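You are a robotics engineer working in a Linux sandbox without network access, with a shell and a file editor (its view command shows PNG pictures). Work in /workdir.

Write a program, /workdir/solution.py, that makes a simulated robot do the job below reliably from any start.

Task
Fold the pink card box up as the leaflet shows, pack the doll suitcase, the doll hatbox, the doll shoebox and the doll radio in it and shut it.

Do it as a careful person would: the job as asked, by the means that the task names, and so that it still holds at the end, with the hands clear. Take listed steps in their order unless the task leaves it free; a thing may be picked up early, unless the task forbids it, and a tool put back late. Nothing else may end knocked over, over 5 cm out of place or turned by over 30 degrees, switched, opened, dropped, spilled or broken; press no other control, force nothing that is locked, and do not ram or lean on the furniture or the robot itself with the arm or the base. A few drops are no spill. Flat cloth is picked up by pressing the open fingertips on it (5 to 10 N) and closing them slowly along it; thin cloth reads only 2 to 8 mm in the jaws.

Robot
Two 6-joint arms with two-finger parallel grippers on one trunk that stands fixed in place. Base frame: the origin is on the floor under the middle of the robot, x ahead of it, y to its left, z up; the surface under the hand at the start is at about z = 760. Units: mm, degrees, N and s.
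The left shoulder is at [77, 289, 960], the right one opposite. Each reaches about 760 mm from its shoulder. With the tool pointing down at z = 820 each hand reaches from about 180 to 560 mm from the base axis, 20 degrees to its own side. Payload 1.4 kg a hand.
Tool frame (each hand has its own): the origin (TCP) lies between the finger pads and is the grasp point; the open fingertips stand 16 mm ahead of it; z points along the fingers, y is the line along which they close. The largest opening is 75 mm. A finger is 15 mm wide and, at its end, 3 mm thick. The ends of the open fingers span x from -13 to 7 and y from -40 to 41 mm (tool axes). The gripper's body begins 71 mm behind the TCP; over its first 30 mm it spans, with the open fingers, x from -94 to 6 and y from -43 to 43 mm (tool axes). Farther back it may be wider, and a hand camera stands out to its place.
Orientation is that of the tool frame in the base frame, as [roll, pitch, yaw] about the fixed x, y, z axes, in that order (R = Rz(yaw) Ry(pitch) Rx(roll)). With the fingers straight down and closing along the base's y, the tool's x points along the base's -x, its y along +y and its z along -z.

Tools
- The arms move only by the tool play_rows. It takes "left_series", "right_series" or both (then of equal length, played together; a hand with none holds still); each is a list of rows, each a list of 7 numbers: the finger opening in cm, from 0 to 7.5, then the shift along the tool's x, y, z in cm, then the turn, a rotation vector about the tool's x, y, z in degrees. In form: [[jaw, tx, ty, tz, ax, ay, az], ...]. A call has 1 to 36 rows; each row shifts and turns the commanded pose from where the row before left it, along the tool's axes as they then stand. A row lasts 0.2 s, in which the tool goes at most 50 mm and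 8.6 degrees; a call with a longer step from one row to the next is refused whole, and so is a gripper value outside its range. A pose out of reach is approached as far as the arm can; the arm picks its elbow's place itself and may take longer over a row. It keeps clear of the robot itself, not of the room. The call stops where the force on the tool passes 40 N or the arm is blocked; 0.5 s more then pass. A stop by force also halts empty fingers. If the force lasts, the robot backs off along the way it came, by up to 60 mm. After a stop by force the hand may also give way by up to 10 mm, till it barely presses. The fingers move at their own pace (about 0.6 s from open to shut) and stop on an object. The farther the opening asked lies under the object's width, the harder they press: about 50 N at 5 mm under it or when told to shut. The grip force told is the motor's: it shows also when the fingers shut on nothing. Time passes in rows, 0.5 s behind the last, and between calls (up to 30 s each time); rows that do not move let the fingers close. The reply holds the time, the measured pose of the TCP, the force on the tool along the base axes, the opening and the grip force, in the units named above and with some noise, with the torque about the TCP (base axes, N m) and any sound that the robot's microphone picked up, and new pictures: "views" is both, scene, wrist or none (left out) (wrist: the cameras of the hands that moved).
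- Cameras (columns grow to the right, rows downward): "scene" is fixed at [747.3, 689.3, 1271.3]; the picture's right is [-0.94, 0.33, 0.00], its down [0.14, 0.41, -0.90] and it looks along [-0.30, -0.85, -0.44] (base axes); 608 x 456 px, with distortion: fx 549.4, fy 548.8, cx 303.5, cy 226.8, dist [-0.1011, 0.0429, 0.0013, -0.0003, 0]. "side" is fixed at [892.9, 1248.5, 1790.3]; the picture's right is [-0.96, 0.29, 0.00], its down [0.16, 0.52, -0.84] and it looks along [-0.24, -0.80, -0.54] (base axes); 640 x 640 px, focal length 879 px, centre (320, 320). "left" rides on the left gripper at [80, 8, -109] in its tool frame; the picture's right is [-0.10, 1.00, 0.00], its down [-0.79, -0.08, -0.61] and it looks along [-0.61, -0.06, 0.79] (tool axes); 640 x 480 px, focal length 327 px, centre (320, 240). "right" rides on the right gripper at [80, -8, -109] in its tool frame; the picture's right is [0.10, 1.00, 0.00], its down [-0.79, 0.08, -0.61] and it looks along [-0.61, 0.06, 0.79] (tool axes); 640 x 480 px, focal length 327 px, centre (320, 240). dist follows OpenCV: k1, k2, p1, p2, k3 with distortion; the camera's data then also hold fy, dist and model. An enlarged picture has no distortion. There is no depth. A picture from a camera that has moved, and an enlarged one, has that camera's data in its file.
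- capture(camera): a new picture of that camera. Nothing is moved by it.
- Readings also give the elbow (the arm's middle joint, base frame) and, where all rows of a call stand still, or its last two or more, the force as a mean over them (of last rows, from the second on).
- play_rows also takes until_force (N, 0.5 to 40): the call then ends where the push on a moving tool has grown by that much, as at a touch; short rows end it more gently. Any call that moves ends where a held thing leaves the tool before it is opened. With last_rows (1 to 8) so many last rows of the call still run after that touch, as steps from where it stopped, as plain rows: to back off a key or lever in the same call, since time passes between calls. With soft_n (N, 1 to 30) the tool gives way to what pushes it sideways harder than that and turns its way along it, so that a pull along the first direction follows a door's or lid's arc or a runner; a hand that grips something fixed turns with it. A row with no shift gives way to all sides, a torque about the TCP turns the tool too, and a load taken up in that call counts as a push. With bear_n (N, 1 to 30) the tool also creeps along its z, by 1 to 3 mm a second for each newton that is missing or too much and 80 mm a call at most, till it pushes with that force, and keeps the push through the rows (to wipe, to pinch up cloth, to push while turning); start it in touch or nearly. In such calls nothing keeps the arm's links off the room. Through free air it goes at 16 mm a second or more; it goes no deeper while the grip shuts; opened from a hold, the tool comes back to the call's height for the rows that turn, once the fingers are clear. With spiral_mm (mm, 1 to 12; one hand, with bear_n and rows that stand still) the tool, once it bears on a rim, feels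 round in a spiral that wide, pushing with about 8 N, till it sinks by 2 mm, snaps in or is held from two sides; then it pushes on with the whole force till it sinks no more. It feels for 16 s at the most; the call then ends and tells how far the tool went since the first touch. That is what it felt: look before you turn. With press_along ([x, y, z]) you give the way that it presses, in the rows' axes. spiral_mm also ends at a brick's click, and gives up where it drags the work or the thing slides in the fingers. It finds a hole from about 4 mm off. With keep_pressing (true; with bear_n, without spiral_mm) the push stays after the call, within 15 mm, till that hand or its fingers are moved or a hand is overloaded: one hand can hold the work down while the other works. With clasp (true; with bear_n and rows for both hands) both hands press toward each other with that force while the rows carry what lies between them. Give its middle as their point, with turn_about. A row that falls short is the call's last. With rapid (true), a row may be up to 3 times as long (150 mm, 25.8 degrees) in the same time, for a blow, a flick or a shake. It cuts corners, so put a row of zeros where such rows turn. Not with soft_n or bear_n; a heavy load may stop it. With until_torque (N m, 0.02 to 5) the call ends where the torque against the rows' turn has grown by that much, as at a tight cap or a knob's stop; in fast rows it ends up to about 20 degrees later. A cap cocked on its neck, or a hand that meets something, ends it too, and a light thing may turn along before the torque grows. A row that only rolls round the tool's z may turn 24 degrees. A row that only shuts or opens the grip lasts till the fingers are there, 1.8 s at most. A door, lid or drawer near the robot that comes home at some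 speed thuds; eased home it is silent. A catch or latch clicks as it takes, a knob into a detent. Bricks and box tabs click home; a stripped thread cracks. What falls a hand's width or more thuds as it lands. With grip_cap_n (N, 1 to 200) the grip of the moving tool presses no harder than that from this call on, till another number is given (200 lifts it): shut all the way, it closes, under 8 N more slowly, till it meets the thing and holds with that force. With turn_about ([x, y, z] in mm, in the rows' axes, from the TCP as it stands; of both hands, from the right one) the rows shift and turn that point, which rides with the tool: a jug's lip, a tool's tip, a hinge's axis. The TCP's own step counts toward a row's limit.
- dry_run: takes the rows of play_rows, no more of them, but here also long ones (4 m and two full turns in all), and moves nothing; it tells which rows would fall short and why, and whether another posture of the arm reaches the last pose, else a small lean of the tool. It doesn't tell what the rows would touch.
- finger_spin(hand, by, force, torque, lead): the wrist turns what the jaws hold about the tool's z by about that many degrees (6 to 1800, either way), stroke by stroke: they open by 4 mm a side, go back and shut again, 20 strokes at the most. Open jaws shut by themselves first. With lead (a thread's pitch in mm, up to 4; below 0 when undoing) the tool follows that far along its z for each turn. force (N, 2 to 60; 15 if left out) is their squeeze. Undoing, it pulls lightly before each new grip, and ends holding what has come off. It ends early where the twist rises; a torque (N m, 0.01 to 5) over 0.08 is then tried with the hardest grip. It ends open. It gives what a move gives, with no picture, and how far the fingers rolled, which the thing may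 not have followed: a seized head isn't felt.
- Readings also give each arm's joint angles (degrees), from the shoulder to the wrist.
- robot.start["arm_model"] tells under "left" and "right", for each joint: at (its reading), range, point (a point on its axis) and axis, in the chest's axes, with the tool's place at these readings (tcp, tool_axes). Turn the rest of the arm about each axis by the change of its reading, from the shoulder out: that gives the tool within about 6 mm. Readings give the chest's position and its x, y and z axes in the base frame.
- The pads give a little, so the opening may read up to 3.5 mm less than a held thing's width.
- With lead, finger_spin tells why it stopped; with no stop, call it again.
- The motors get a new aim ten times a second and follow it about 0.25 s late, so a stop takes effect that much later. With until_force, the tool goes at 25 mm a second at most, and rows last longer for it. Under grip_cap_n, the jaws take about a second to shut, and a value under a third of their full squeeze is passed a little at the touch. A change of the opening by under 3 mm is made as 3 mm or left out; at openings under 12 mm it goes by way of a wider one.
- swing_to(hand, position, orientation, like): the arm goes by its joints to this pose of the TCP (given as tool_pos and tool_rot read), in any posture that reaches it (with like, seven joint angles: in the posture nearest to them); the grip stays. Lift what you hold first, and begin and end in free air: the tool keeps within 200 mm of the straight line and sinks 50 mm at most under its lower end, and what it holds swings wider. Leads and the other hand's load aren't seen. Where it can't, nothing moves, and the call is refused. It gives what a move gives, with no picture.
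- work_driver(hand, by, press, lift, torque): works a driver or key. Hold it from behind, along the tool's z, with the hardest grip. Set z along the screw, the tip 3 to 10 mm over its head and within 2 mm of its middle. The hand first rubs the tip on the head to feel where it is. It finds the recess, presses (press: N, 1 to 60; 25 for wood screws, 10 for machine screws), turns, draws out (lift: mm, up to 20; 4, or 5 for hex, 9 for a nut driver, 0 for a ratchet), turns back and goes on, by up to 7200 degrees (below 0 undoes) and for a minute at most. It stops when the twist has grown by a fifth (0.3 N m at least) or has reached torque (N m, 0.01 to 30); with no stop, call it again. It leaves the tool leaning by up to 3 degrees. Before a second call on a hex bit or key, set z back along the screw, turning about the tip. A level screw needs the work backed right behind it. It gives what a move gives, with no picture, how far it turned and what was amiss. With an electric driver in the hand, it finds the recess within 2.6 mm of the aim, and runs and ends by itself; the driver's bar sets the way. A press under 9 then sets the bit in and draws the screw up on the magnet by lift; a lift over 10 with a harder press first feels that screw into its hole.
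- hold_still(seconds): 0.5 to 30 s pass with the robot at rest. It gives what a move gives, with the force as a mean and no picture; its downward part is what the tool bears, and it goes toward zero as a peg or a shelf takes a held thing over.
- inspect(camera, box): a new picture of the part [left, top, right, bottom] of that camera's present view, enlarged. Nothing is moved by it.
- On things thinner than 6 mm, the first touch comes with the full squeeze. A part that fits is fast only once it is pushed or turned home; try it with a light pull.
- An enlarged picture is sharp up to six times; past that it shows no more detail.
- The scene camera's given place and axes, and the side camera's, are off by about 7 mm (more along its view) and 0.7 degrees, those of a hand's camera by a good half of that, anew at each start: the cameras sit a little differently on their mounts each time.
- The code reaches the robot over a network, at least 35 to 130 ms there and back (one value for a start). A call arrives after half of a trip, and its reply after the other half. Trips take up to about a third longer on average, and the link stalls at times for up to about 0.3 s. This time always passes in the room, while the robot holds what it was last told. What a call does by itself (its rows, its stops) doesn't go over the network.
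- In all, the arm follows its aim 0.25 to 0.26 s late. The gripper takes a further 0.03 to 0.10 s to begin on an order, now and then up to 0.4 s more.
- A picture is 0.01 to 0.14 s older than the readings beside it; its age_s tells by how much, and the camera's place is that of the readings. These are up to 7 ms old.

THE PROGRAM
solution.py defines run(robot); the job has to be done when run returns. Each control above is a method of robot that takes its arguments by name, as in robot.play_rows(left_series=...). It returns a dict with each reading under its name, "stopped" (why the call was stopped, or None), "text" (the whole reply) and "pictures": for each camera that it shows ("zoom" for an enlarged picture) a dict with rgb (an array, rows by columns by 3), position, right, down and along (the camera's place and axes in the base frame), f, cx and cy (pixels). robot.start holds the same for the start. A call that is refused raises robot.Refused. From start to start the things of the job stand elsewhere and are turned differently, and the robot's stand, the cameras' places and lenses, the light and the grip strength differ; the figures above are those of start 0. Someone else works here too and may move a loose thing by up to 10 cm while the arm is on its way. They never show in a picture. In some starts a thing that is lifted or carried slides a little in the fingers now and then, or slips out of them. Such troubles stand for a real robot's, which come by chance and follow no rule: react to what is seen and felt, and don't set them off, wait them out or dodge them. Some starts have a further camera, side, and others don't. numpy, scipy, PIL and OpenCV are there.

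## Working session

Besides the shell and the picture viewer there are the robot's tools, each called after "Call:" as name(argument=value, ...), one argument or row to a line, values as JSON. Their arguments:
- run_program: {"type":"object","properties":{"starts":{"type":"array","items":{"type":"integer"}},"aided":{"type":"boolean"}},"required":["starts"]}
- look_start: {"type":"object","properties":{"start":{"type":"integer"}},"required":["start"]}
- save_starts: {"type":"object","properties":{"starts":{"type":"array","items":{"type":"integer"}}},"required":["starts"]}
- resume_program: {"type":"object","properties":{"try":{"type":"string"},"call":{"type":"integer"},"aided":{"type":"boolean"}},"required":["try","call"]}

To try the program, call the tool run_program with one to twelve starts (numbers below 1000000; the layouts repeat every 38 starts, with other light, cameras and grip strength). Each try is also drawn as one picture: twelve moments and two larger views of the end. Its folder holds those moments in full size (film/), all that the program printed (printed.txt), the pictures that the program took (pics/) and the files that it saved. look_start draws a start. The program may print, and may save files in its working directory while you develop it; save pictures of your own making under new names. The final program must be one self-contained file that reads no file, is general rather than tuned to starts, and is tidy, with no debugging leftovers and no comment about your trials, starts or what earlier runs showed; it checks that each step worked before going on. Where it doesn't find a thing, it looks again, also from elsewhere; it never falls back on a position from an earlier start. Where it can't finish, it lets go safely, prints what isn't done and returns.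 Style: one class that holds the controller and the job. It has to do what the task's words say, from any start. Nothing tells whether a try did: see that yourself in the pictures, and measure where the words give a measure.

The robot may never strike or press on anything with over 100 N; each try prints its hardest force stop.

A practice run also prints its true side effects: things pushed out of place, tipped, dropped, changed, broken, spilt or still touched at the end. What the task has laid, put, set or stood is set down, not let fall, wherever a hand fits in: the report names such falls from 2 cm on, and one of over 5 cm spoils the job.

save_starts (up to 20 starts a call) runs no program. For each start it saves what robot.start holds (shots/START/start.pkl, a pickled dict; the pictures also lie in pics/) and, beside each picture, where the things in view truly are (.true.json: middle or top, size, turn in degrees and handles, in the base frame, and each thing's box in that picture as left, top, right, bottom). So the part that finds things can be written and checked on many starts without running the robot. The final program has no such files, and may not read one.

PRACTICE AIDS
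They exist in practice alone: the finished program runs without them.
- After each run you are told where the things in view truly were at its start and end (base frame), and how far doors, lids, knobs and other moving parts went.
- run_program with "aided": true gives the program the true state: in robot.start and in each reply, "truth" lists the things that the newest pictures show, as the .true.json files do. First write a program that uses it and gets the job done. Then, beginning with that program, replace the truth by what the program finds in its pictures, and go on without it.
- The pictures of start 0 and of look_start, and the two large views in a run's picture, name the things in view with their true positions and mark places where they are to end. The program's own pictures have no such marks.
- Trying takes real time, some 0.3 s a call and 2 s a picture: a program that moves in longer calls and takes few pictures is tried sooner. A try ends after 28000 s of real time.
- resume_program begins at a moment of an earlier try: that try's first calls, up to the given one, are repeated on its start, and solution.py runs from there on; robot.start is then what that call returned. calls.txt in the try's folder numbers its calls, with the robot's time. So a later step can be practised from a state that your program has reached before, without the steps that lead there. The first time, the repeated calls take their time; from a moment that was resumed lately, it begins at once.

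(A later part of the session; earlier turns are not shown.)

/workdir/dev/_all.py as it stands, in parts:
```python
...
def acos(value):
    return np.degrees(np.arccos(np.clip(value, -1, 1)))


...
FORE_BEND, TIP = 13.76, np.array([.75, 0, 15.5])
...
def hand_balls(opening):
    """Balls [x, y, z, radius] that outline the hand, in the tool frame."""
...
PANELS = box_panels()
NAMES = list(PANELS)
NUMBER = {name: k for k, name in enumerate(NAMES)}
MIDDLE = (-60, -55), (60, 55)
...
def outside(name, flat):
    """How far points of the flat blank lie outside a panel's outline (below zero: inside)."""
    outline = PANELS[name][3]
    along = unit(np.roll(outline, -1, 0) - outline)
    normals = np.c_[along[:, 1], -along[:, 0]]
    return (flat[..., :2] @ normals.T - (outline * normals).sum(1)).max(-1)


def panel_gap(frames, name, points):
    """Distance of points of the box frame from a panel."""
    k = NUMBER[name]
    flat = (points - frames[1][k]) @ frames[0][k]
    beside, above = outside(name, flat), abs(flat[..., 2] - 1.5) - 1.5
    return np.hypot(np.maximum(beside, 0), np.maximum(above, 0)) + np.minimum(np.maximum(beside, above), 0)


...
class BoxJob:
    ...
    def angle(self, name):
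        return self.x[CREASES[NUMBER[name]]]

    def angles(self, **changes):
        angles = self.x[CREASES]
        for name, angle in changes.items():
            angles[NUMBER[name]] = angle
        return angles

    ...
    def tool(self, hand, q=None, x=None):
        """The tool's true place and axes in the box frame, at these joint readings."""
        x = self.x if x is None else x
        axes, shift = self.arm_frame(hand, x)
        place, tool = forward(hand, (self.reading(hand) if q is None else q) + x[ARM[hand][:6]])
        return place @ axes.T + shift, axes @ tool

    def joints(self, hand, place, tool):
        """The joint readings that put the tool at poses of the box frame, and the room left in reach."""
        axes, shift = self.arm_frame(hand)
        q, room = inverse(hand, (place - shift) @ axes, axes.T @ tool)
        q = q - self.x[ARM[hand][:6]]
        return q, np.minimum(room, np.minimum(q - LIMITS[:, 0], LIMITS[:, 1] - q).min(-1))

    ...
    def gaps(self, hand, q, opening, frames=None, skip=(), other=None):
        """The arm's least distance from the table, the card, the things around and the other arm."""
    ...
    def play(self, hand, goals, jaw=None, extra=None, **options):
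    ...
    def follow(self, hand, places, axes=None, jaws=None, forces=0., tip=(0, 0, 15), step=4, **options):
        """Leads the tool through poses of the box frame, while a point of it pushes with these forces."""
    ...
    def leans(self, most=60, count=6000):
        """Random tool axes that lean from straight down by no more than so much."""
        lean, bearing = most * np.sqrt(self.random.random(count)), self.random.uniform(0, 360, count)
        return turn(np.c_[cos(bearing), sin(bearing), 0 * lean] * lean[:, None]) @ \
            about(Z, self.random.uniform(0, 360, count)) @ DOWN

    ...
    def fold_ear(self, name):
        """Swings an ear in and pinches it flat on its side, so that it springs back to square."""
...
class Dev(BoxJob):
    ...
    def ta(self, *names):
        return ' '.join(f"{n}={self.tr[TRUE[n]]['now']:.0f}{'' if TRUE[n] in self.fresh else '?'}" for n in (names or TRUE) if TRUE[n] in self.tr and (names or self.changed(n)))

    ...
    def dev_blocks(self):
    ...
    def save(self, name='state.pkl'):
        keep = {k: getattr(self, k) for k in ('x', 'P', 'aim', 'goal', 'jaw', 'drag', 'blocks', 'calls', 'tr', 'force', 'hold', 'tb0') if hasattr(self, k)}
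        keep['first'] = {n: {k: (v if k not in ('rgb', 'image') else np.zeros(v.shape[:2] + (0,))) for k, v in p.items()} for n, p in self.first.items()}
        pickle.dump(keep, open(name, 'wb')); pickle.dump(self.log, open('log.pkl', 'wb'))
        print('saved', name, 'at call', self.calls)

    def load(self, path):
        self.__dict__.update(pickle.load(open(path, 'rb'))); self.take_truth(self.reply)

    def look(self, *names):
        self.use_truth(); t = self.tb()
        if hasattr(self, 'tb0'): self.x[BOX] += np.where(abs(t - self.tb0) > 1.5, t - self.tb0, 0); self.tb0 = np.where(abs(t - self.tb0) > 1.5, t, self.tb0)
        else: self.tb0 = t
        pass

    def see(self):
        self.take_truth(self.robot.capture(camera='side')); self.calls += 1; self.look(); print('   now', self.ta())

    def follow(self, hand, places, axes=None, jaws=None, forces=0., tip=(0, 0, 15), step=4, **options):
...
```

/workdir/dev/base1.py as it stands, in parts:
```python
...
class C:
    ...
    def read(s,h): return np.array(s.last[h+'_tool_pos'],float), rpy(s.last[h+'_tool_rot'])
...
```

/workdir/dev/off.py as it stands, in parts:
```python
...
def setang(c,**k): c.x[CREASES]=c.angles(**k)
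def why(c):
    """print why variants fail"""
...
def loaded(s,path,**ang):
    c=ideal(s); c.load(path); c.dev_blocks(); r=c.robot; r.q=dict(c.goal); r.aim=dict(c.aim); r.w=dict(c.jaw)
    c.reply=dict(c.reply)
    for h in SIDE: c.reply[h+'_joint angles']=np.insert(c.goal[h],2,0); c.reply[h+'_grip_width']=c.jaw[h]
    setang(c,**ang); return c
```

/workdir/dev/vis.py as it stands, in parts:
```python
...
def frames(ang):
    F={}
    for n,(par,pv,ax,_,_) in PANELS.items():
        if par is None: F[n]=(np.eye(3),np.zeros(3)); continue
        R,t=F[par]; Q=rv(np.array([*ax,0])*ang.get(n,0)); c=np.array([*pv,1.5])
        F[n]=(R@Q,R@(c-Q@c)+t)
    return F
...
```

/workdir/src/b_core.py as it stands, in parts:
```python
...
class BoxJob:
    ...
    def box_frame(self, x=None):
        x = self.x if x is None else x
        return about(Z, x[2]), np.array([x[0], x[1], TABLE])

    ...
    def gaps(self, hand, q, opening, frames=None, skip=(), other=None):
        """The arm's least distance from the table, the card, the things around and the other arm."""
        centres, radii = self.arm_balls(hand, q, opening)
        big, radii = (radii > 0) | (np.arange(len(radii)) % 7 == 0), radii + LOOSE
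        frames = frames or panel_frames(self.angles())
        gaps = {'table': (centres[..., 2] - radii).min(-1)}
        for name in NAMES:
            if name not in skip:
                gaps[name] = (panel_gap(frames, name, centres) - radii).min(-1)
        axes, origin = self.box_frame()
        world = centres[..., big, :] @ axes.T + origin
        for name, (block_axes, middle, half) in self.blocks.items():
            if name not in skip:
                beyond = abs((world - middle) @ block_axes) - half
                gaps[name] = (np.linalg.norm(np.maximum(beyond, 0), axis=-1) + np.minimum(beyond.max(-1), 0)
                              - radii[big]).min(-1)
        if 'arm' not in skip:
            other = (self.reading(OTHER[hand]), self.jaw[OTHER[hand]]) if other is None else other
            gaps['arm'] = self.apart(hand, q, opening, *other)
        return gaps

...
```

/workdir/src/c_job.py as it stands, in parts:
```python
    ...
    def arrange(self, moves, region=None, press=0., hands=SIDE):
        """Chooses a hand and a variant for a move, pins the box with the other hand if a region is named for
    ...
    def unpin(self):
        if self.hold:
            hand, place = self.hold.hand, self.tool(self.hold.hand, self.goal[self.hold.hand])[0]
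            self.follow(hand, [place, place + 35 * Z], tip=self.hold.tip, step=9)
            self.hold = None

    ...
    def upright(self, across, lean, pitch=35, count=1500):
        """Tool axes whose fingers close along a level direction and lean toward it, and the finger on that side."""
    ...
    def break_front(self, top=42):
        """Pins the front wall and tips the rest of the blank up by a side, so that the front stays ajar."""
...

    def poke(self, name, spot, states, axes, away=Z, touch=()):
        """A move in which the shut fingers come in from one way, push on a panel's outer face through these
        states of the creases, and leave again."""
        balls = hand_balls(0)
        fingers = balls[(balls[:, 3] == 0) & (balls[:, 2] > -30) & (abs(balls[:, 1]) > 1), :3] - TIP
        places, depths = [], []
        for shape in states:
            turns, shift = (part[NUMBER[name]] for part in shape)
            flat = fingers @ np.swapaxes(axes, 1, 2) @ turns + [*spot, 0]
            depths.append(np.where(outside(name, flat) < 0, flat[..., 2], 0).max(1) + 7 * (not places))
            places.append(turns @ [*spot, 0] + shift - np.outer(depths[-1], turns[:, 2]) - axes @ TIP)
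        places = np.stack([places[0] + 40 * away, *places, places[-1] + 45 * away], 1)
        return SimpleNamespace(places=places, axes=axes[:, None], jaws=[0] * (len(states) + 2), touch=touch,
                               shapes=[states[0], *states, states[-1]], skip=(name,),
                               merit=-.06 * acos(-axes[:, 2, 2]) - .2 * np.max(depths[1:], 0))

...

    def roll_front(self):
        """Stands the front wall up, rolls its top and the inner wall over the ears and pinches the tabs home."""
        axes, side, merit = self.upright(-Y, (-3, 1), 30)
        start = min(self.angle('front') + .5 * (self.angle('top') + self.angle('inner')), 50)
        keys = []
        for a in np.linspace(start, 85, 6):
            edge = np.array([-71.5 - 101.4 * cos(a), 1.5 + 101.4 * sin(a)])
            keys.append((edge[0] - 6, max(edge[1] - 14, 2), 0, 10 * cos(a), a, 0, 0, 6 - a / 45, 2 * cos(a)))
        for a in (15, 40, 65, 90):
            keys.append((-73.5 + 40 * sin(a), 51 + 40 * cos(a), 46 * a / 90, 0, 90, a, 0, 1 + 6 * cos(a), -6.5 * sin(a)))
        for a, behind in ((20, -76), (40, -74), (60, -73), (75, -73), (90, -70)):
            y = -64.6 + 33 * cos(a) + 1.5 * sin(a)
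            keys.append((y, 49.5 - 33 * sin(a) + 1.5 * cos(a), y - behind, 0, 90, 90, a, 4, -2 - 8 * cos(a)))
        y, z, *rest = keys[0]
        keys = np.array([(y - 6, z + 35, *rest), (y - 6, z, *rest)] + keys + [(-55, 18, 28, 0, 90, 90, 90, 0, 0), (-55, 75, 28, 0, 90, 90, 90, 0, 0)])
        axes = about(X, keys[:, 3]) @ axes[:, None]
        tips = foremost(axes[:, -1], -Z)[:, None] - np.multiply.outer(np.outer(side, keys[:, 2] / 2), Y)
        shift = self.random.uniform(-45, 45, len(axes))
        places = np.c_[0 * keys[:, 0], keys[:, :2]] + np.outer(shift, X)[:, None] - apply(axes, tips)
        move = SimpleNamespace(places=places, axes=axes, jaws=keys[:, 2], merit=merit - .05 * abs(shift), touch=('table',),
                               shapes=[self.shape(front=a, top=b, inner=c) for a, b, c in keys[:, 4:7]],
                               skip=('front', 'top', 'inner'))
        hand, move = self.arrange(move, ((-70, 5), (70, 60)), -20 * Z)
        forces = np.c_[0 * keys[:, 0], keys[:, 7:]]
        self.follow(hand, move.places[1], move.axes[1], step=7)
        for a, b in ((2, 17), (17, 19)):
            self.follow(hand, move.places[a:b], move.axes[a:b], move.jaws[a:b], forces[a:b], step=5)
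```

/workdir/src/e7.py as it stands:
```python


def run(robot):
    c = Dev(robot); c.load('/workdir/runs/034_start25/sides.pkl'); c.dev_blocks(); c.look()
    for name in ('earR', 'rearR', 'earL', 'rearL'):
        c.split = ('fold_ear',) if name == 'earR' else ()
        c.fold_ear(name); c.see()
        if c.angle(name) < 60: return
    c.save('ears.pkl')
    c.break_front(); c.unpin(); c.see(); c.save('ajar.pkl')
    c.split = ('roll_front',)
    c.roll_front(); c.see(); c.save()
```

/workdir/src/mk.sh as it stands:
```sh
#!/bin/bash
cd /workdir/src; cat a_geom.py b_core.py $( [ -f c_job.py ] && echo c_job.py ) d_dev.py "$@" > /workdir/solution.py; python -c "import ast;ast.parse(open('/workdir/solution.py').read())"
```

```bash
cd /workdir; ls runs/034_start25 runs/034_start25/film runs/034_start25/pics | head -60; cat runs/034_start25/printed.txt | tail -40
```

```text
runs/034_start25:
calls.txt
ears.pkl
fail.pkl
film
film.png
log.pkl
pics
printed.txt
sides.pkl
solution.py

runs/034_start25/film:
00_189s.png
01_199s.png
02_210s.png
03_237s.png
04_249s.png
05_267s.png
06_283s.png
07_298s.png
08_314s.png
09_349s.png
10_370s.png
11_384s.png

runs/034_start25/pics:
103_side.json
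103_side.png
117_side.json
117_side.png
124_side.json
124_side.png
130_side.json
130_side.png
142_side.json
142_side.png
148_side.json
148_side.png
 86 r fold_over tip [124.2  -2.2  66.7] err [ 2.3 -0.4 -0.6] F [-0.2 -0.1 -1.4] w 30.4 sideR=94 earR=-44 rearR=-44  t=267/135
   now 
saved sides.pkl at call 87
   arranged right q [ 23.9   0.8 147.5  24.8  92.1  70. ] lean 10 at [136.5 -89.1  46.8] hold (array([-44.5,  27. ,   3. ]), 36) 10s
 91 r fold_ear tip [100.1 -27.8  30.4] err [ 0.9 -1.3 -0.4] F [-2.   0.7 -0.3] w 0.0 inner=1 earR=4 box [ 400. -120. -124.] t=283/162
 92 r fold_ear tip [ 58.6 -51.6  76.7] err [ 2.9  2.5 -1.5] F [ 0.4 -0.2 -0.7] w 0.0 earR=-1  t=286/167
   now 
   arranged right q [ -1.5  33.3 102.8  47.8  90.5  45.4] lean 3 at [136.2  86.5  47.2] hold (array([-44.5,  27. ,   3. ]), 36) 7s
 96 r fold_ear tip [103.5  36.   29.4] err [ 3.1  8.3 -0.8] F [-0.9  1.2 -0.5] w 0.0 front=1 lid=2? rearR=5 box [ 399. -105. -129.] t=300/192
 97 r fold_ear tip [67.2 48.9 75.8] err [ 4.4  1.7 -1.6] F [ 0.5 -0.4 -2. ] w 0.0 lid=0  t=302/197
   now 
   arranged left q [ 30.9  29.1 112.9   8.2  77.5 -13.8] lean 31 at [-139.   -92.9   44.9] hold (array([52.3, 27.6,  3. ]), 6) 25s
106 l fold_ear tip [-99.9 -32.5  30.6] err [-0.  -5.8 -0.2] F [ 0.2 -2.   0. ] w 0.0 front=-0 sideL=97 earL=0 box [ 403. -109. -131.] t=332/241
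107 l fold_ear tip [-64.9 -47.9  75.3] err [-2.7 -0.8 -3. ] F [-0.4 -1.5 -1.5] w 0.0 sideL=93  t=335/246
   now 
   arranged left q [27.8 65.8 52.9 25.9 67.7 44.9] lean 40 at [-135.4   82.    43.3] hold (array([52.3, 27.6,  3. ]), 6) 11s
111 l fold_ear tip [-95.4  29.   31.7] err [-1.7  1.4 -1.5] F [-0.7  1.4 -0.5] w 0.0 rearL=5 box [ 367. -112. -118.] t=351/276
112 l fold_ear tip [-58.4  54.8  74.8] err [-3.1 -1.4 -3.6] F [-0.   1.3 -0.7] w 0.0   t=354/282
   now 
saved ears.pkl at call 113
   arranged left q [42.9 59.9 55.4 51.2 94.2 14.3] lean 15 at [-94.3  27.8  35.9] hold (array([  5.4, -88.8,   3. ]), 42) 28s
120 l take tip [-94.7  31.9  24.7] err [0.6 0.3 3.2] F [-0.5 -4.   0.3] w 36.0  box [ 371. -110. -119.] t=380/313
   !! 122 ['stops so far: 1, the hardest at 45 N', 'stopped in row 9 (right hand): the force on the tool passed its limit at 45 N (the readings are from after the stop); the commanded pose is now the measured one']
122 l break_front tip [-102.6   27.5   51.6] err [-0.  0.  0.] F [-0.4 -1.  -0.7] w 2.2 front=2 top=3 inner=2 back=-1 sideR=91 box [ 371. -107. -118.] t=384/319
saved fail.pkl at call 122
Traceback (most recent call last):
  File "solution.py", line 1128, in run
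    c.break_front(); c.unpin(); c.see(); c.save('ajar.pkl')
    ~~~~~~~~~~~~~^^
  File "solution.py", line 934, in break_front
    self.follow(hand, move.places[2:], move.axes[2:], forces=2.5 * lift, step=6)
    ~~~~~~~~~~~^^^^^^^^^^^^^^^^^^^^^^^^^^^^^^^^^^^^^^^^^^^^^^^^^^^^^^^^^^^^^^^^^
  File "solution.py", line 1111, in follow
    if not r: self.save('fail.pkl'); raise Trouble('stopped')
                                     ^^^^^^^^^^^^^^^^^^^^^^^^
<run_path>.Trouble: stopped
```

View /workdir/runs/034_start25/film.png

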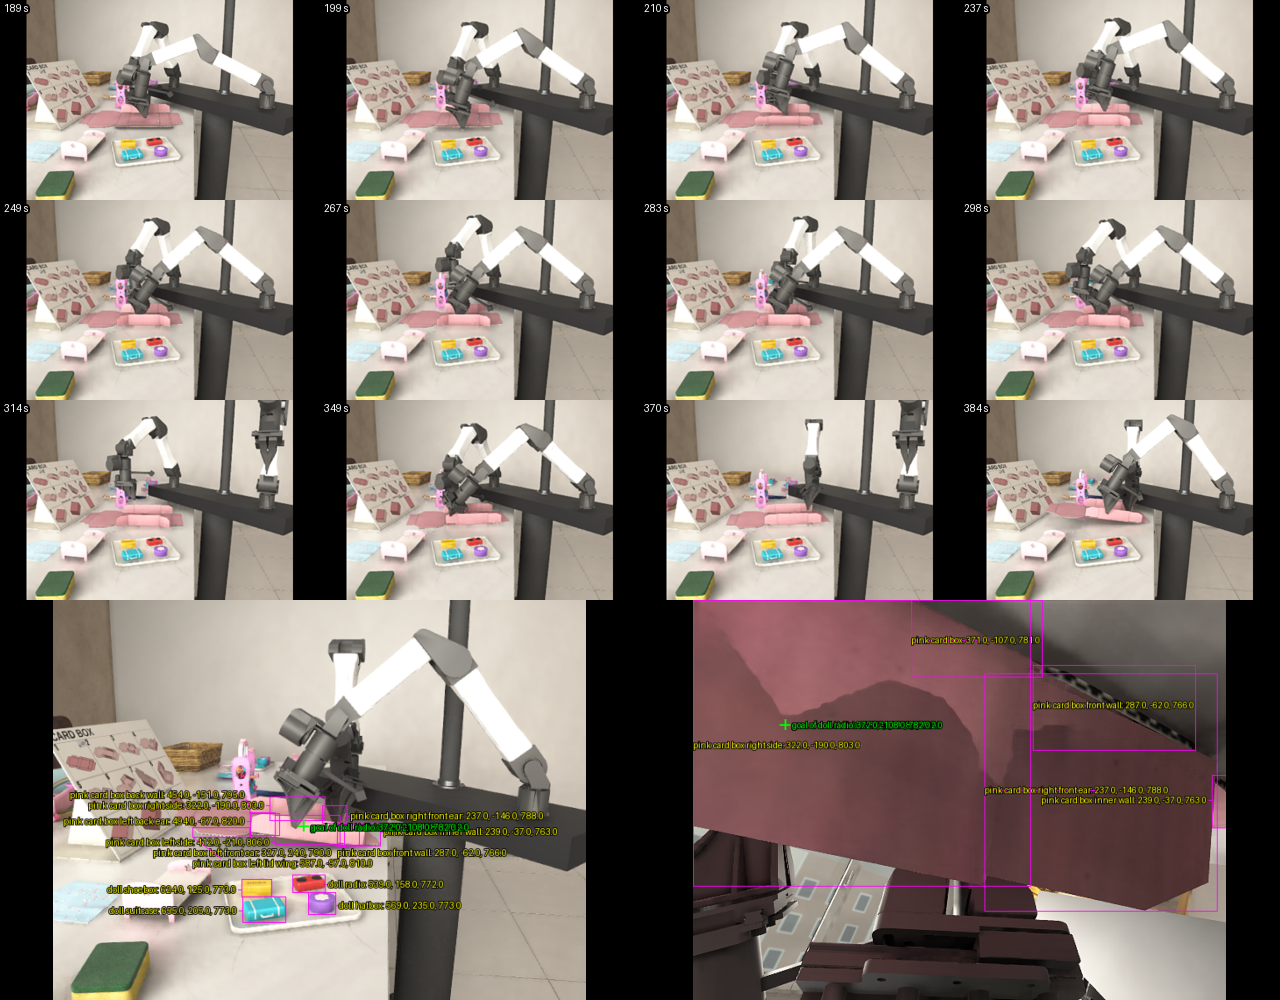

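View /workdir/start0/pics/000_side.png

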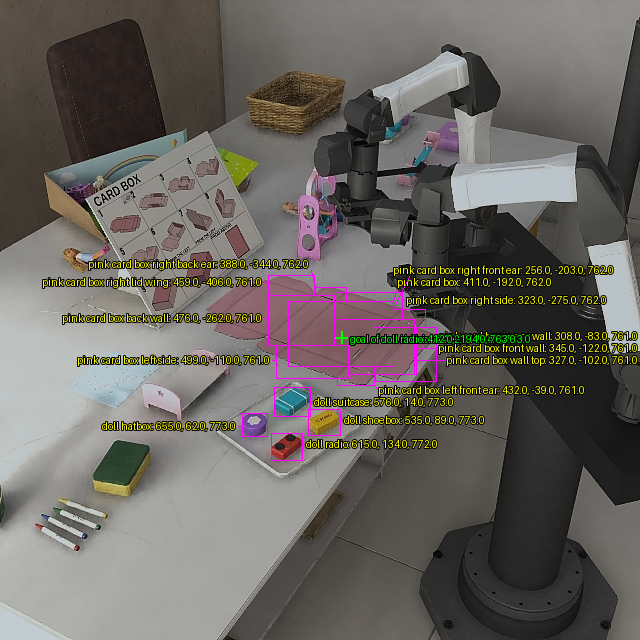

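```bash
cd /workdir/dev; cat lib.py; cat > t33.py <<'E'
from off import *
c=loaded(25,'/workdir/runs/034_start25/sides.pkl')
print(c.angles().round(0))
def options(hand, move, count):
    q,room=c.joints(hand,move.places,move.axes); ok=np.nonzero(room.min(1)>5)[0][:100]
    print(hand,len(ok))
    if len(ok):
      for k,(jaw,shape) in enumerate(zip(move.jaws,move.shapes)):
        g=c.gaps(hand,q[ok,k],jaw,shape,skip=('arm',*move.skip))
        print(k,round(jaw),{n:(round(float(v.max()),1),round(float((v>(-3 if n in move.touch else 1.5)).mean()),2)) for n,v in g.items() if (v>(-3 if n in move.touch else 1.5)).mean()<.9})
    return BoxJob.options(c,hand,move,count)
c.options=options
try: c.fold_ear('earR')
except Trouble as e: print(e)
E
cd ../src; ./mk.sh e7.py; cd ../dev; python t33.py
```

```text
import sys,types,numpy as np,pickle,cv2,os
from util import start,truth,montage,loadpic,glob
src=''.join(open('/workdir/src/'+f).read() for f in ('a_geom.py','b_core.py','c_job.py','d_dev.py') if os.path.exists('/workdir/src/'+f))
open('/workdir/dev/_all.py','w').write(src)
from _all import *
def fake(s):
    d=start(s); d['truth']=list(truth(s).values())
    return Dev(types.SimpleNamespace(start=d))
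[  0.   0.  -0.  -0.   0.  -0.   0.  94. -44. -44.  -0.  93. -43. -43.   0.]
left 60
0 0 {'beam': (12.3, 0.42), 'post': (6.6, 0.8)}
1 0 {'swing': (31.3, 0.68), 'beam': (-37.4, 0.0), 'post': (7.3, 0.33)}
2 0 {'beam': (-42.6, 0.0), 'post': (6.7, 0.78)}
3 0 {'beam': (-43.2, 0.0)}
4 0 {'beam': (-41.6, 0.0)}
5 28 {'beam': (-34.4, 0.0)}
6 48 {'beam': (-24.1, 0.0)}
7 53 {'beam': (-21.6, 0.0)}
8 45 {'beam': (-9.2, 0.0)}
9 28 {'beam': (-0.7, 0.0)}
10 1 {'beam': (-0.8, 0.0)}
11 42 {'beam': (-8.4, 0.0)}
12 49 {'beam': (-23.1, 0.0)}
13 51 {'beam': (19.9, 0.63)}
right 100
0 0 {'beam': (63.4, 0.68)}
1 0 {'beam': (40.8, 0.41)}
2 0 {'sideR': (35.6, 0.78), 'beam': (33.6, 0.39)}
3 0 {'sideR': (34.9, 0.61), 'beam': (33.2, 0.39)}
4 0 {'sideR': (33.9, 0.7), 'beam': (30.0, 0.4)}
5 28 {'sideR': (20.8, 0.86), 'beam': (27.5, 0.23)}
6 48 {'beam': (39.8, 0.28)}
7 53 {'beam': (66.9, 0.6)}
8 45 {'beam': (105.2, 0.71)}
9 28 {'rearR': (96.2, 0.78), 'beam': (119.2, 0.81)}
10 1 {'sideR': (-2.0, 0.69), 'rearR': (90.8, 0.8), 'beam': (119.5, 0.81)}
11 42 {'sideR': (3.8, 0.78), 'beam': (106.9, 0.72)}
12 49 {'beam': (40.3, 0.29)}
13 51 {'beam': (85.9, 0.84)}
no pose of the arms reaches the place
```

```bash
cd /workdir/dev; cat t31.py; cat t30.py; python t30.py | head -45
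```

```text
from lib import *
from util import rect
import sys
ims=[]
for s in map(int,sys.argv[1:]):
    d=start(s); T=truth(s); b=T['pink card box']
    sc=.36
    im=rect(d['pictures']['side'],(0,0),-90,-450,650,-50,950,sc,761).copy()
    px=lambda p:(int((-p[1]+450)*sc),int((950-p[0])*sc))
    R=about(Z,b['yaw'])[:2,:2]
    for n,(_,_,_,o,_) in PANELS.items():
        cv2.polylines(im,[np.array([px(R@p+b['centre'][:2]) for p in o])],True,(255,255,0),1)
    cv2.rectangle(im,px((165,420)),px((-40,-420)),(0,255,255),1)
    for y in (300,-300): cv2.circle(im,px((60,y)),5,(0,255,0),-1)
    cv2.putText(im,str(s),(5,20),0,.7,(0,255,0),2); ims.append(im)
montage(ims,4,'/workdir/m1.png')
from lib import *
rows=[]
for s in range(38):
    T=truth(s); b=T['pink card box']; c=np.array(b['centre'][:2]); R=about(Z,b['yaw'])[:2,:2]
    L=(arm_foot('left')[:2]-c)@R; Rr=(arm_foot('right')[:2]-c)@R
    it=[np.array(T[n]['centre'][:2]) for n in T if n.startswith('doll')]
    dl=[np.linalg.norm(i-arm_foot('left')[:2]) for i in it]; dr=[np.linalg.norm(i-arm_foot('right')[:2]) for i in it]
    rows.append((np.linalg.norm(L),f"{s:2d} c={c.round()} yaw={b['yaw']:.0f} L={L.round()} |{np.linalg.norm(L):.0f}| R={Rr.round()} |{np.linalg.norm(Rr):.0f}| items best {np.max(np.minimum(dl,dr)):.0f} L{max(dl):.0f} R{max(dr):.0f} side={'side' in start(s)['pictures']}"))
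for r in sorted(rows): print(r[1])
34 c=[370. -38.] yaw=-139 L=[  12. -458.] |459| R=[406.  -6.] |406| items best 593 L593 R744 side=True
 9 c=[ 283. -105.] yaw=-130 L=[-167. -431.] |462| R=[293. -45.] |296| items best 575 L575 R714 side=True
32 c=[381. -39.] yaw=-135 L=[ -13. -467.] |467| R=[412. -42.] |414| items best 627 L627 R801 side=True
33 c=[ 340. -101.] yaw=-162 L=[ 142. -468.] |489| R=[328. 103.] |344| items best 538 L538 R702 side=True
11 c=[ 263. -173.] yaw=-161 L=[  38. -513.] |515| R=[233.  54.] |239| items best 523 L523 R600 side=True
14 c=[ 317. -146.] yaw=-124 L=[-226. -462.] |515| R=[ 271. -127.] |300| items best 578 L578 R725 side=True
 4 c=[ 373. -109.] yaw=-152 L=[  84. -508.] |515| R=[366.  22.] |367| items best 598 L598 R718 side=True
13 c=[ 301. -158.] yaw=-128 L=[-213. -472.] |518| R=[ 260. -102.] |280| items best 515 L515 R641 side=True
26 c=[ 280. -182.] yaw=-124 L=[-277. -452.] |530| R=[ 221. -116.] |250| items best 607 L607 R719 side=True
17 c=[ 260. -195.] yaw=-134 L=[-217. -488.] |534| R=[214. -71.] |226| items best 539 L539 R644 side=True
23 c=[ 280. -190.] yaw=-115 L=[-351. -406.] |537| R=[ 193. -153.] |246| items best 527 L527 R644 side=True
37 c=[ 338. -160.] yaw=-134 L=[-138. -520.] |537| R=[ 294. -103.] |311| items best 522 L522 R645 side=True
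25 c=[ 397. -119.] yaw=-125 L=[-150. -516.] |538| R=[ 342. -172.] |383| items best 603 L603 R780 side=True
 6 c=[ 282. -190.] yaw=-137 L=[-172. -510.] |538| R=[237. -71.] |248| items best 581 L581 R592 side=True
18 c=[ 280. -192.] yaw=-135 L=[-192. -503.] |539| R=[232. -79.] |245| items best 612 L612 R700 side=True
 1 c=[ 334. -171.] yaw=-148 L=[ -17. -545.] |545| R=[301. -36.] |303| items best 621 L621 R657 side=True
12 c=[ 400. -126.] yaw=-142 L=[   6. -545.] |545| R=[375. -72.] |382| items best 674 L674 R797 side=True
31 c=[ 358. -167.] yaw=-118 L=[-272. -482.] |554| R=[ 257. -201.] |326| items best 610 L610 R672 side=True
 7 c=[ 313. -193.] yaw=-148 L=[ -47. -552.] |554| R=[271. -43.] |275| items best 541 L541 R625 side=True
28 c=[ 363. -168.] yaw=-147 L=[  -1. -558.] |558| R=[326. -54.] |331| items best 583 L583 R662 side=True
19 c=[ 339. -216.] yaw=-120 L=[-307. -500.] |587| R=[ 212. -200.] |291| items best 673 L673 R725 side=True
35 c=[ 376. -203.] yaw=-151 L=[  33. -593.] |594| R=[323. -68.] |331| items best 616 L639 R663 side=True
 5 c=[ 416. -180.] yaw=-61 L=[-592.  -79.] |598| R=[ -68. -370.] |376| items best 476 L476 R672 side=True
15 c=[ 370. -212.] yaw=-112 L=[-359. -479.] |599| R=[ 198. -254.] |322| items best 676 L676 R793 side=True
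30 c=[ 444. -160.] yaw=-127 L=[-136. -584.] |599| R=[ 343. -222.] |409| items best 692 L692 R794 side=True
21 c=[ 315. -245.] yaw=-159 L=[  43. -600.] |602| R=[258. -40.] |261| items best 532 L532 R599 side=True
27 c=[ 437. -169.] yaw=-111 L=[-303. -520.] |602| R=[ 257. -305.] |399| items best 492 L492 R645 side=True
22 c=[ 421. -183.] yaw=-120 L=[-238. -554.] |603| R=[ 282. -254.] |379| items best 723 L723 R805 side=True
 0 c=[ 411. -192.] yaw=-137 L=[ -79. -599.] |604| R=[ 330. -160.] |367| items best 641 L641 R705 side=True
 8 c=[ 286. -273.] yaw=-123 L=[-357. -502.] |616| R=[ 146. -175.] |228| items best 574 L585 R605 side=True
10 c=[ 468. -182.] yaw=-91 L=[-475. -416.] |631| R=[ 125. -406.] |425| items best 485 L485 R666 side=True
29 c=[ 470. -185.] yaw=-109 L=[-325. -546.] |635| R=[ 242. -350.] |426| items best 475 L475 R646 side=True
20 c=[ 492. -173.] yaw=-115 L=[-246. -591.] |641| R=[ 298. -338.] |450| items best 497 L497 R652 side=True
24 c=[ 368. -271.] yaw=-128 L=[-260. -594.] |649| R=[ 212. -225.] |309| items best 645 L654 R688 side=True
36 c=[ 443. -229.] yaw=-67 L=[-637. -146.] |653| R=[ -84. -380.] |390| items best 410 L410 R599 side=True
 2 c=[ 350. -290.] yaw=-108 L=[-472. -458.] |657| R=[  99. -273.] |290| items best 607 L640 R610 side=True
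16 c=[ 486. -212.] yaw=-103 L=[-403. -530.] |666| R=[ 182. -395.] |435| items best 519 L519 R724 side=True
 3 c=[ 504. -202.] yaw=-94 L=[-470. -478.] |670| R=[ 129. -436.] |455| items best 470 L470 R636 side=True
```

```bash
cd /workdir/dev; python t31.py 25 17 11 8 3 36 2 22 34 21 5 0; python -c "
from PIL import Image; print(Image.open('/workdir/m1.png').size)"
```

```text
(1584, 1080)
```

View /workdir/m1.png

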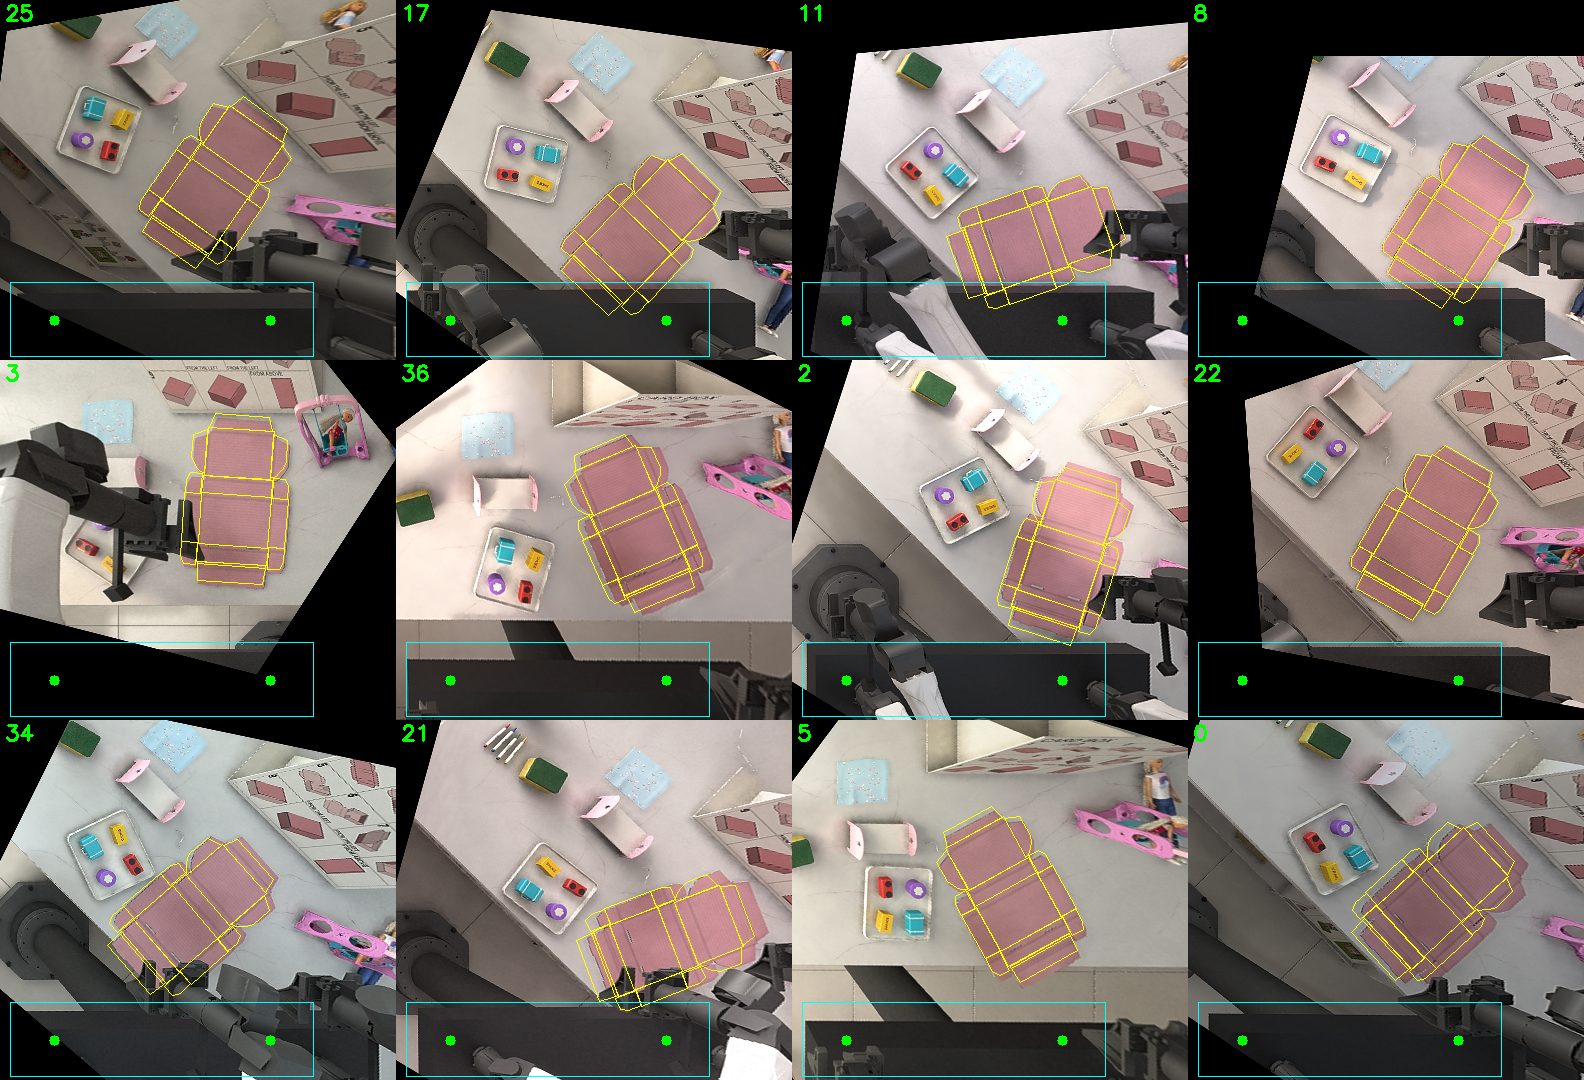

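```bash
cd /workdir/src; python - <<'E'
s=open('c_job.py').read()
a=s.index("    def poke(self"); b=s.index("    def roll_front")
new='''    def poke(self, name, keys, shapes, axes, side=0):
        """A move in which a finger swings a panel by its outer face, with the fingertip over a spot of the panel.
        Keys: that spot, the gap before the finger, and with open jaws (side names the finger) how far the other
        finger is behind the panel that this one hangs on."""
        balls, side = hand_balls(0), np.broadcast_to(side, len(axes))
        finger = balls[(balls[:, 3] == 0) & (balls[:, 2] > -46), :3] - TIP
        axes = np.broadcast_to(axes, (len(axes), len(keys), 3, 3))
        places, jaws, contacts = [], [], []
        for i, ((x, y, gap, behind), (turns, shifts)) in enumerate(zip(keys, shapes)):
            k, parent = NUMBER[name], NUMBER[PANELS[name][0]]
            flat = finger @ np.swapaxes(axes[:, i], 1, 2) @ turns[k] + [x, y, 0]
            depth = np.where((outside(name, flat) < 0) & (np.outer(side, finger[:, 1]) >= 0), flat[..., 2], -1)
            contacts.append(flat[np.arange(len(flat)), depth.argmax(1)])
            tip = turns[k] @ [x, y, 0] + shifts[k] - np.outer(np.maximum(depth.max(1), 0) + gap, turns[k][:, 2])
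            jaws.append(np.clip((tip - shifts[parent]) @ turns[parent][:, 2] + behind, 0, 75) * abs(side))
            places.append(tip - axes[:, i] @ TIP - (side * jaws[-1] / 2)[:, None] * axes[:, i, :, 1])
        contacts = np.stack(contacts, 1)
        return SimpleNamespace(places=np.stack(places, 1), axes=axes, openings=np.stack(jaws, 1), jaws=np.median(jaws, 1),
                               shapes=shapes, contacts=contacts, touch=(), skip=(name,),
                               merit=-.06 * acos(-axes[:, :, 2, 2]).max(1) - .1 * contacts[..., 2].max(1))

    def straddle(self, across, pitch, count=600):
        """Tool axes whose fingers close along a level direction, and the finger on that side."""
        axes, side, _ = self.upright(across, (0, 0), pitch, count)
        return axes[:, None], side

    def start_ear(self, name):
        """Swings an ear half in. It is pushed near its foot, or its tip would dig into the floor."""
        sx, sy = np.sign(PANELS[name][3][0])
        start = min(self.angle(name), 30)
        angles = np.r_[start, start, np.linspace(start, 95, 7), 85]
        heights = np.r_[62, np.interp(angles[1:-1], [35, 95], [11, 28]), 62]
        keys = [(sx * (96.5 + h), sy * 113, gap, 0) for h, gap in zip(heights, [11, 11] + [0] * 7 + [8])]
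        move = self.poke(name, keys, [self.shape(**{name: a}) for a in angles], self.leans(40, 1500)[:, None])
        low = abs(move.contacts[:, (angles > -5) & (angles < 40), 0]).max(1) - 96.5
        move.merit -= .5 * np.maximum(low - 16, 0)
        move.places[:, 0], move.places[:, -1] = move.places[:, 1] + 50 * Z, move.places[:, -2] + [0, sy * 6, 35]
        hand, move = self.arrange(move, MIDDLE, -16 * Z)
        self.follow(hand, move.places[1], move.axes[1], step=9)
        self.follow(hand, move.places[2:], step=7)

    def finish_ear(self, name):
        """Pinches an ear flat on its side, so that it springs back to square."""
        (sx, sy), wall, start = np.sign(PANELS[name][3][0]), PANELS[name][0], min(self.angle(name), 70)
        angles = np.r_[start, start, np.linspace(start, 180, 6), 130, 85, 85]
        gaps = [12, 12, 0, 0, 0, 0, 0, -2, 0, 6, 6]
        behind = np.r_[np.interp(angles[:-3], [90, 180], [12, 0]), 5, 12, 12]
        keys = [(sx * 130, sy * 102, *key) for key in zip(gaps, behind)]
        move = self.poke(name, keys, [self.shape(**{name: a, wall: 92}) for a in angles], *self.straddle(-sx * X, 45))
        move.places[:, [0, -1]] += 35 * Z
        move.touch = (wall,)
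        hand, move = self.arrange(move, MIDDLE, -16 * Z)
        self.follow(hand, move.places[1], move.axes[1], move.openings[1], step=9)
        self.follow(hand, move.places[2:-3], jaws=move.openings[2:-3], step=6)
        self.follow(hand, move.places[-3:], jaws=move.openings[-3:], step=9)

'''
open('c_job.py','w').write(s[:a]+new+s[b:])
E
cat > e7.py <<'E'


def run(robot):
    c = Dev(robot); c.load('/workdir/runs/034_start25/sides.pkl'); c.dev_blocks(); c.look()
    for name in ('earR', 'rearR', 'earL', 'rearL'):
        c.split = ('start_ear', 'finish_ear') if name == 'earR' else ()
        c.start_ear(name); c.see()
        if c.angle(name) < 25: return
        c.finish_ear(name); c.see()
        if c.angle(name) < 70: return
    c.save('ears.pkl')
    c.break_front(); c.unpin(); c.see(); c.save('ajar.pkl')
    c.split = ('roll_front',)
    c.roll_front(); c.see(); c.save()
E
cd ../dev; cat > t32.py <<'E'
from off import *
c=loaded(25,'/workdir/runs/034_start25/sides.pkl'); why(c)
f=c.follow
def fo(hand,places,axes=None,jaws=None,*a,**k):
    if np.ndim(places)>1 and len(places)>2: print(np.c_[places,np.broadcast_to(0 if jaws is None else jaws,len(places))].round(0).tolist())
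    return f(hand,places,axes,jaws,*a,**k)
for name in ('earR','rearR', 'earL','rearL'):
    c.follow=fo if name=='earR' else f
    c.start_ear(name); setang(c,**{name:45})
    c.finish_ear(name); setang(c,**{name:92,'side'+name[-1]:91})
E
python t32.py
```

```text
  opt left 18 reach 336 / 1500 best [-8.3]
  opt right 60 reach 1132 / 2500 best [4.8]
  opt right 21 reach 773 / 1500 best [-9.8]
  opt left 60 reach 608 / 2500 best [11.4]Traceback (most recent call last):
  File "/workdir/dev/t32.py", line 9, in <module>
    c.start_ear(name); setang(c,**{name:45})
    ~~~~~~~~~~~^^^^^^
  File "/workdir/dev/_all.py", line 973, in start_ear
    hand, move = self.arrange(move, MIDDLE, -16 * Z)
                 ~~~~~~~~~~~~^^^^^^^^^^^^^^^^^^^^^^^
  File "/workdir/dev/_all.py", line 1143, in arrange
    t = time.time(); r = super().arrange(move, *a, **k); h, m = r
                         ~~~~~~~~~~~~~~~^^^^^^^^^^^^^^^
  File "/workdir/dev/_all.py", line 808, in arrange
    raise Trouble('no pose of the arms reaches the place')
_all.Trouble: no pose of the arms reaches the place
```

```bash
cd /workdir/src; python - <<'E'
s=open('b_core.py').read()
old=s[s.index("        gaps = {'table': (centres"):s.index("        axes, origin = self.box_frame()\n        world")]
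new='''        low = centres[..., 2] - radii
        gaps = {'table': low.min(-1)}
        for k, name in enumerate(NAMES):
            if name not in skip:
                corners = PANELS[name][3] @ frames[0][k][:, :2].T + frames[1][k]
                beyond = np.maximum(corners.min(0) - 3 - centres, centres - corners.max(0) - 3).max(-1) - radii
                near = beyond < 20
                beyond[near] = panel_gap(frames, name, centres[near]) - np.broadcast_to(radii, near.shape)[near]
                gaps[name] = beyond.min(-1)
'''
s=s.replace(old,new)
open('b_core.py','w').write(s)
E
cd ../dev; cat > t33.py <<'E'
from off import *
import time
c=loaded(25,'/workdir/runs/034_start25/sides.pkl')
print(c.angles().round(0))
def options(hand, move, count):
    t=time.time(); r=BoxJob.options(c,hand,move,count); print(hand,len(r[0]),time.time()-t)
    if hasattr(move,'contacts'):
        print('best raw',np.sort(move.merit)[::-1][:300:20])
        for i,m in list(zip(r[0],r[2]))[:4]:
            R=move.axes[i,1]; print(round(m,1),round(move.merit[i],1),'z',R[:,2]*100,'x',R[:,0]*100,(abs(move.contacts[i,:,0])-96.5).round(),(abs(move.contacts[i,:,1])-68.3).round())
    return r
c.options=options
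try: c.start_ear('earR')
except Trouble as e: print(e)
E
python t33.py
```

```text
[  0.   0.  -0.  -0.   0.  -0.   0.  94. -44. -44.  -0.  93. -43. -43.   0.]
left 18 0.2792799472808838
best raw [-1.2 -1.8 -2.1 -2.4 -2.6 -2.7 -2.8 -2.9 -3.1 -3.3 -3.5 -3.7 -3.8 -4.  -4.6]
-8.3 -13.2 z [ 28.6  16.6 -94.4] x [-64.5 -69.5 -31.7] [60. 43. 43. 43. 36. 36. 44. 42. 44. 60.] [45. 34. 34. 41. 49. 55. 21. 32. 39. 49.]
-8.7 -13.1 z [ 30.8  13.7 -94.2] x [-58.4 -75.5 -30. ] [60. 42. 42. 42. 36. 36. 44. 42. 43. 60.] [45. 34. 34. 41. 49. 55. 22. 33. 41. 49.]
-11.1 -15.2 z [ 52.2  32.7 -78.8] x [-54.  -58.8 -60.2] [59. 42. 42. 41. 36. 35. 46. 41. 42. 59.] [45. 41. 41. 41. 54. 55. 38. 39. 43. 48.]
-11.2 -15.5 z [ 50.9  27.1 -81.7] x [-57.2 -60.3 -55.6] [59. 43. 43. 42. 37. 31. 45. 46. 41. 59.] [45. 40. 40. 40. 52. 59. 36. 37. 43. 48.]
right 60 0.31690239906311035
right 21 0.5405361652374268
best raw [-1.2 -1.8 -2.1 -2.4 -2.6 -2.7 -2.8 -2.9 -3.1 -3.3 -3.5 -3.7 -3.8 -4.  -4.6]
-9.8 -14.7 z [ -5.6 -29.8 -95.3] x [ 64.6  71.7 -26.2] [60. 41. 41. 41. 38. 32. 45. 46. 40. 60.] [44. 39. 39. 48. 52. 60. 31. 38. 44. 41.]
-12.5 -17.3 z [ -7.8 -34.7 -93.5] x [ 52.8  78.1 -33.4] [60. 42. 42. 33. 33. 44. 45. 45. 46. 60.] [43. 42. 42. 49. 55. 33. 31. 38. 40. 41.]
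-12.9 -17.5 z [ -8.6 -44.6 -89.1] x [ 49.5  75.7 -42.7] [59. 44. 44. 35. 41. 44. 42. 43. 45. 59.] [43. 41. 41. 48. 51. 20. 29. 38. 40. 42.]
-13.8 -17.0 z [  0.8   8.1 -99.7] x [ 99.1 -13.2  -0.2] [62. 41. 41. 41. 42. 35. 32. 34. 37. 62.] [49. 21. 21. 35. 44. 50. 56. 59. 58. 39.]
left 60 0.2967221736907959
no pose of the arms reaches the place
```

```bash
cd /workdir/dev; cat > t33.py <<'E'
from off import *
import time
c=loaded(25,'/workdir/runs/034_start25/sides.pkl')
def options(hand, move, count):
    if hasattr(move,'contacts'):
        q,room=c.joints(hand,move.places,move.axes); ok=np.nonzero((room.min(1)>5)&(move.merit>-6))[0][:200]
        print(hand,len(ok))
        G=[c.gaps(hand,q[ok,k],jaw,shape,skip=('arm',*move.skip)) for k,(jaw,shape) in enumerate(zip(move.jaws,move.shapes))]
        for n in G[0]:
            v=np.array([g[n] for g in G])
            if (v.min(0)<1.5).any(): print('  ',n,(v>1.5).mean(1).round(2).tolist(),(v.min(0)>1.5).mean())
        v=np.array([g['beam'] for g in G]).min(0); w=np.array([g['sideR'] for g in G]).min(0)
        for i in np.argsort(-np.minimum(v,w))[:6]: R=move.axes[ok[i],1]; print(round(v[i]),round(w[i]),'z',R[:,2]*100,'x',R[:,0]*100)
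    return BoxJob.options(c,hand,move,count)
c.options=options
try: c.start_ear('earR')
except Trouble as e: print(e)
E
python t33.py; cd ..; python - <<'E'
import sys; sys.path.insert(0,'dev')
from util import *
d=start(0); print(d['arm_model'].keys() if 'arm_model' in d else '')
E
```

```text
left 62
   table [1.0, 0.97, 0.97, 0.95, 0.94, 0.94, 0.97, 1.0, 1.0, 1.0] 0.9354838709677419
   sideR [1.0, 1.0, 1.0, 1.0, 1.0, 1.0, 1.0, 1.0, 0.95, 1.0] 0.9516129032258065
   swing [1.0, 0.98, 1.0, 1.0, 1.0, 1.0, 1.0, 1.0, 1.0, 1.0] 0.9838709677419355
   beam [0.24, 0.0, 0.0, 0.0, 0.0, 0.0, 0.02, 0.15, 0.34, 0.4] 0.0
   post [0.08, 0.06, 0.11, 0.13, 0.19, 0.44, 0.66, 0.85, 1.0, 0.98] 0.06451612903225806
-21 6 z [-10.3  31.9 -94.2] x [-57.9 -78.9 -20.4]
-26 4 z [ -5.6  28.6 -95.7] x [-93.3 -35.6  -5.1]
-26 6 z [ -2.1  29.3 -95.6] x [-96.4 -26.1  -5.9]
-27 3 z [-12.5  35.4 -92.7] x [-84.6 -52.6  -8.6]
-29 6 z [-17.3  43.5 -88.4] x [-72.4 -66.5 -18.5]
-30 8 z [ -9.7  34.1 -93.5] x [-39.4 -87.6 -27.9]
right 48
   table [1.0, 0.94, 0.94, 0.94, 0.94, 0.94, 0.94, 1.0, 1.0, 1.0] 0.9375
   sideR [1.0, 1.0, 1.0, 1.0, 1.0, 1.0, 0.92, 0.94, 0.96, 1.0] 0.9166666666666666
   swing [0.9, 0.9, 0.92, 0.98, 1.0, 1.0, 1.0, 1.0, 1.0, 1.0] 0.8958333333333334
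   beam [0.5, 0.06, 0.06, 0.04, 0.08, 0.12, 0.15, 0.23, 0.52, 0.62] 0.041666666666666664
1 6 z [-41.6 -42.6 -80.4] x [ 29.3  77.4 -56.1]
9 -2 z [-17.1  -7.2 -98.3] x [-64.3 -74.8  16.7]
-3 -1 z [-13.8  10.3 -98.5] x [-66.5 -74.7   1.5]
11 -3 z [-18.7  -7.  -98. ] x [-53.6 -82.8  16.2]
-3 2 z [-18.6  14.3 -97.2] x [-45.9 -88.7  -4.3]
-7 8 z [-51.1 -32.6 -79.6] x [ 39.1  73.6 -55.2]
no pose of the arms reaches the place
dict_keys(['left', 'right'])
```

```bash
cd /workdir/src; cat > e8.py <<'E'


def run(robot):
    c = Dev(robot); c.load('/workdir/runs/034_start25/sides.pkl'); c.dev_blocks(); c.look()
    h = 'right'; c.status = lambda *a, **k: None
    p0, R = c.tool(h, c.goal[h]); print(p0, R, c.hold.hand)
    def go(x, z=None, jaw=30):
        c.follow(h, np.array([x, p0[1], zz if z is None else z]), jaws=jaw, step=5)
        c.play(h, [c.goal[h]] * 2)
        return c.tr['right side']['now']
    zz = 52
    go(95, p0[2], 50); go(95, None, 50)
    for d in (26, 29, 32, 36, 42, -26, -30, -36, -44, 29):
        a = go(95 + d, None, 50); b = go(95, None, 50)
        print(d, 'pushed', a, 'rest', b, c.ta('earR', 'rearR'), flush=True)
E
./mk.sh e8.py
```

```text
(no output)
```

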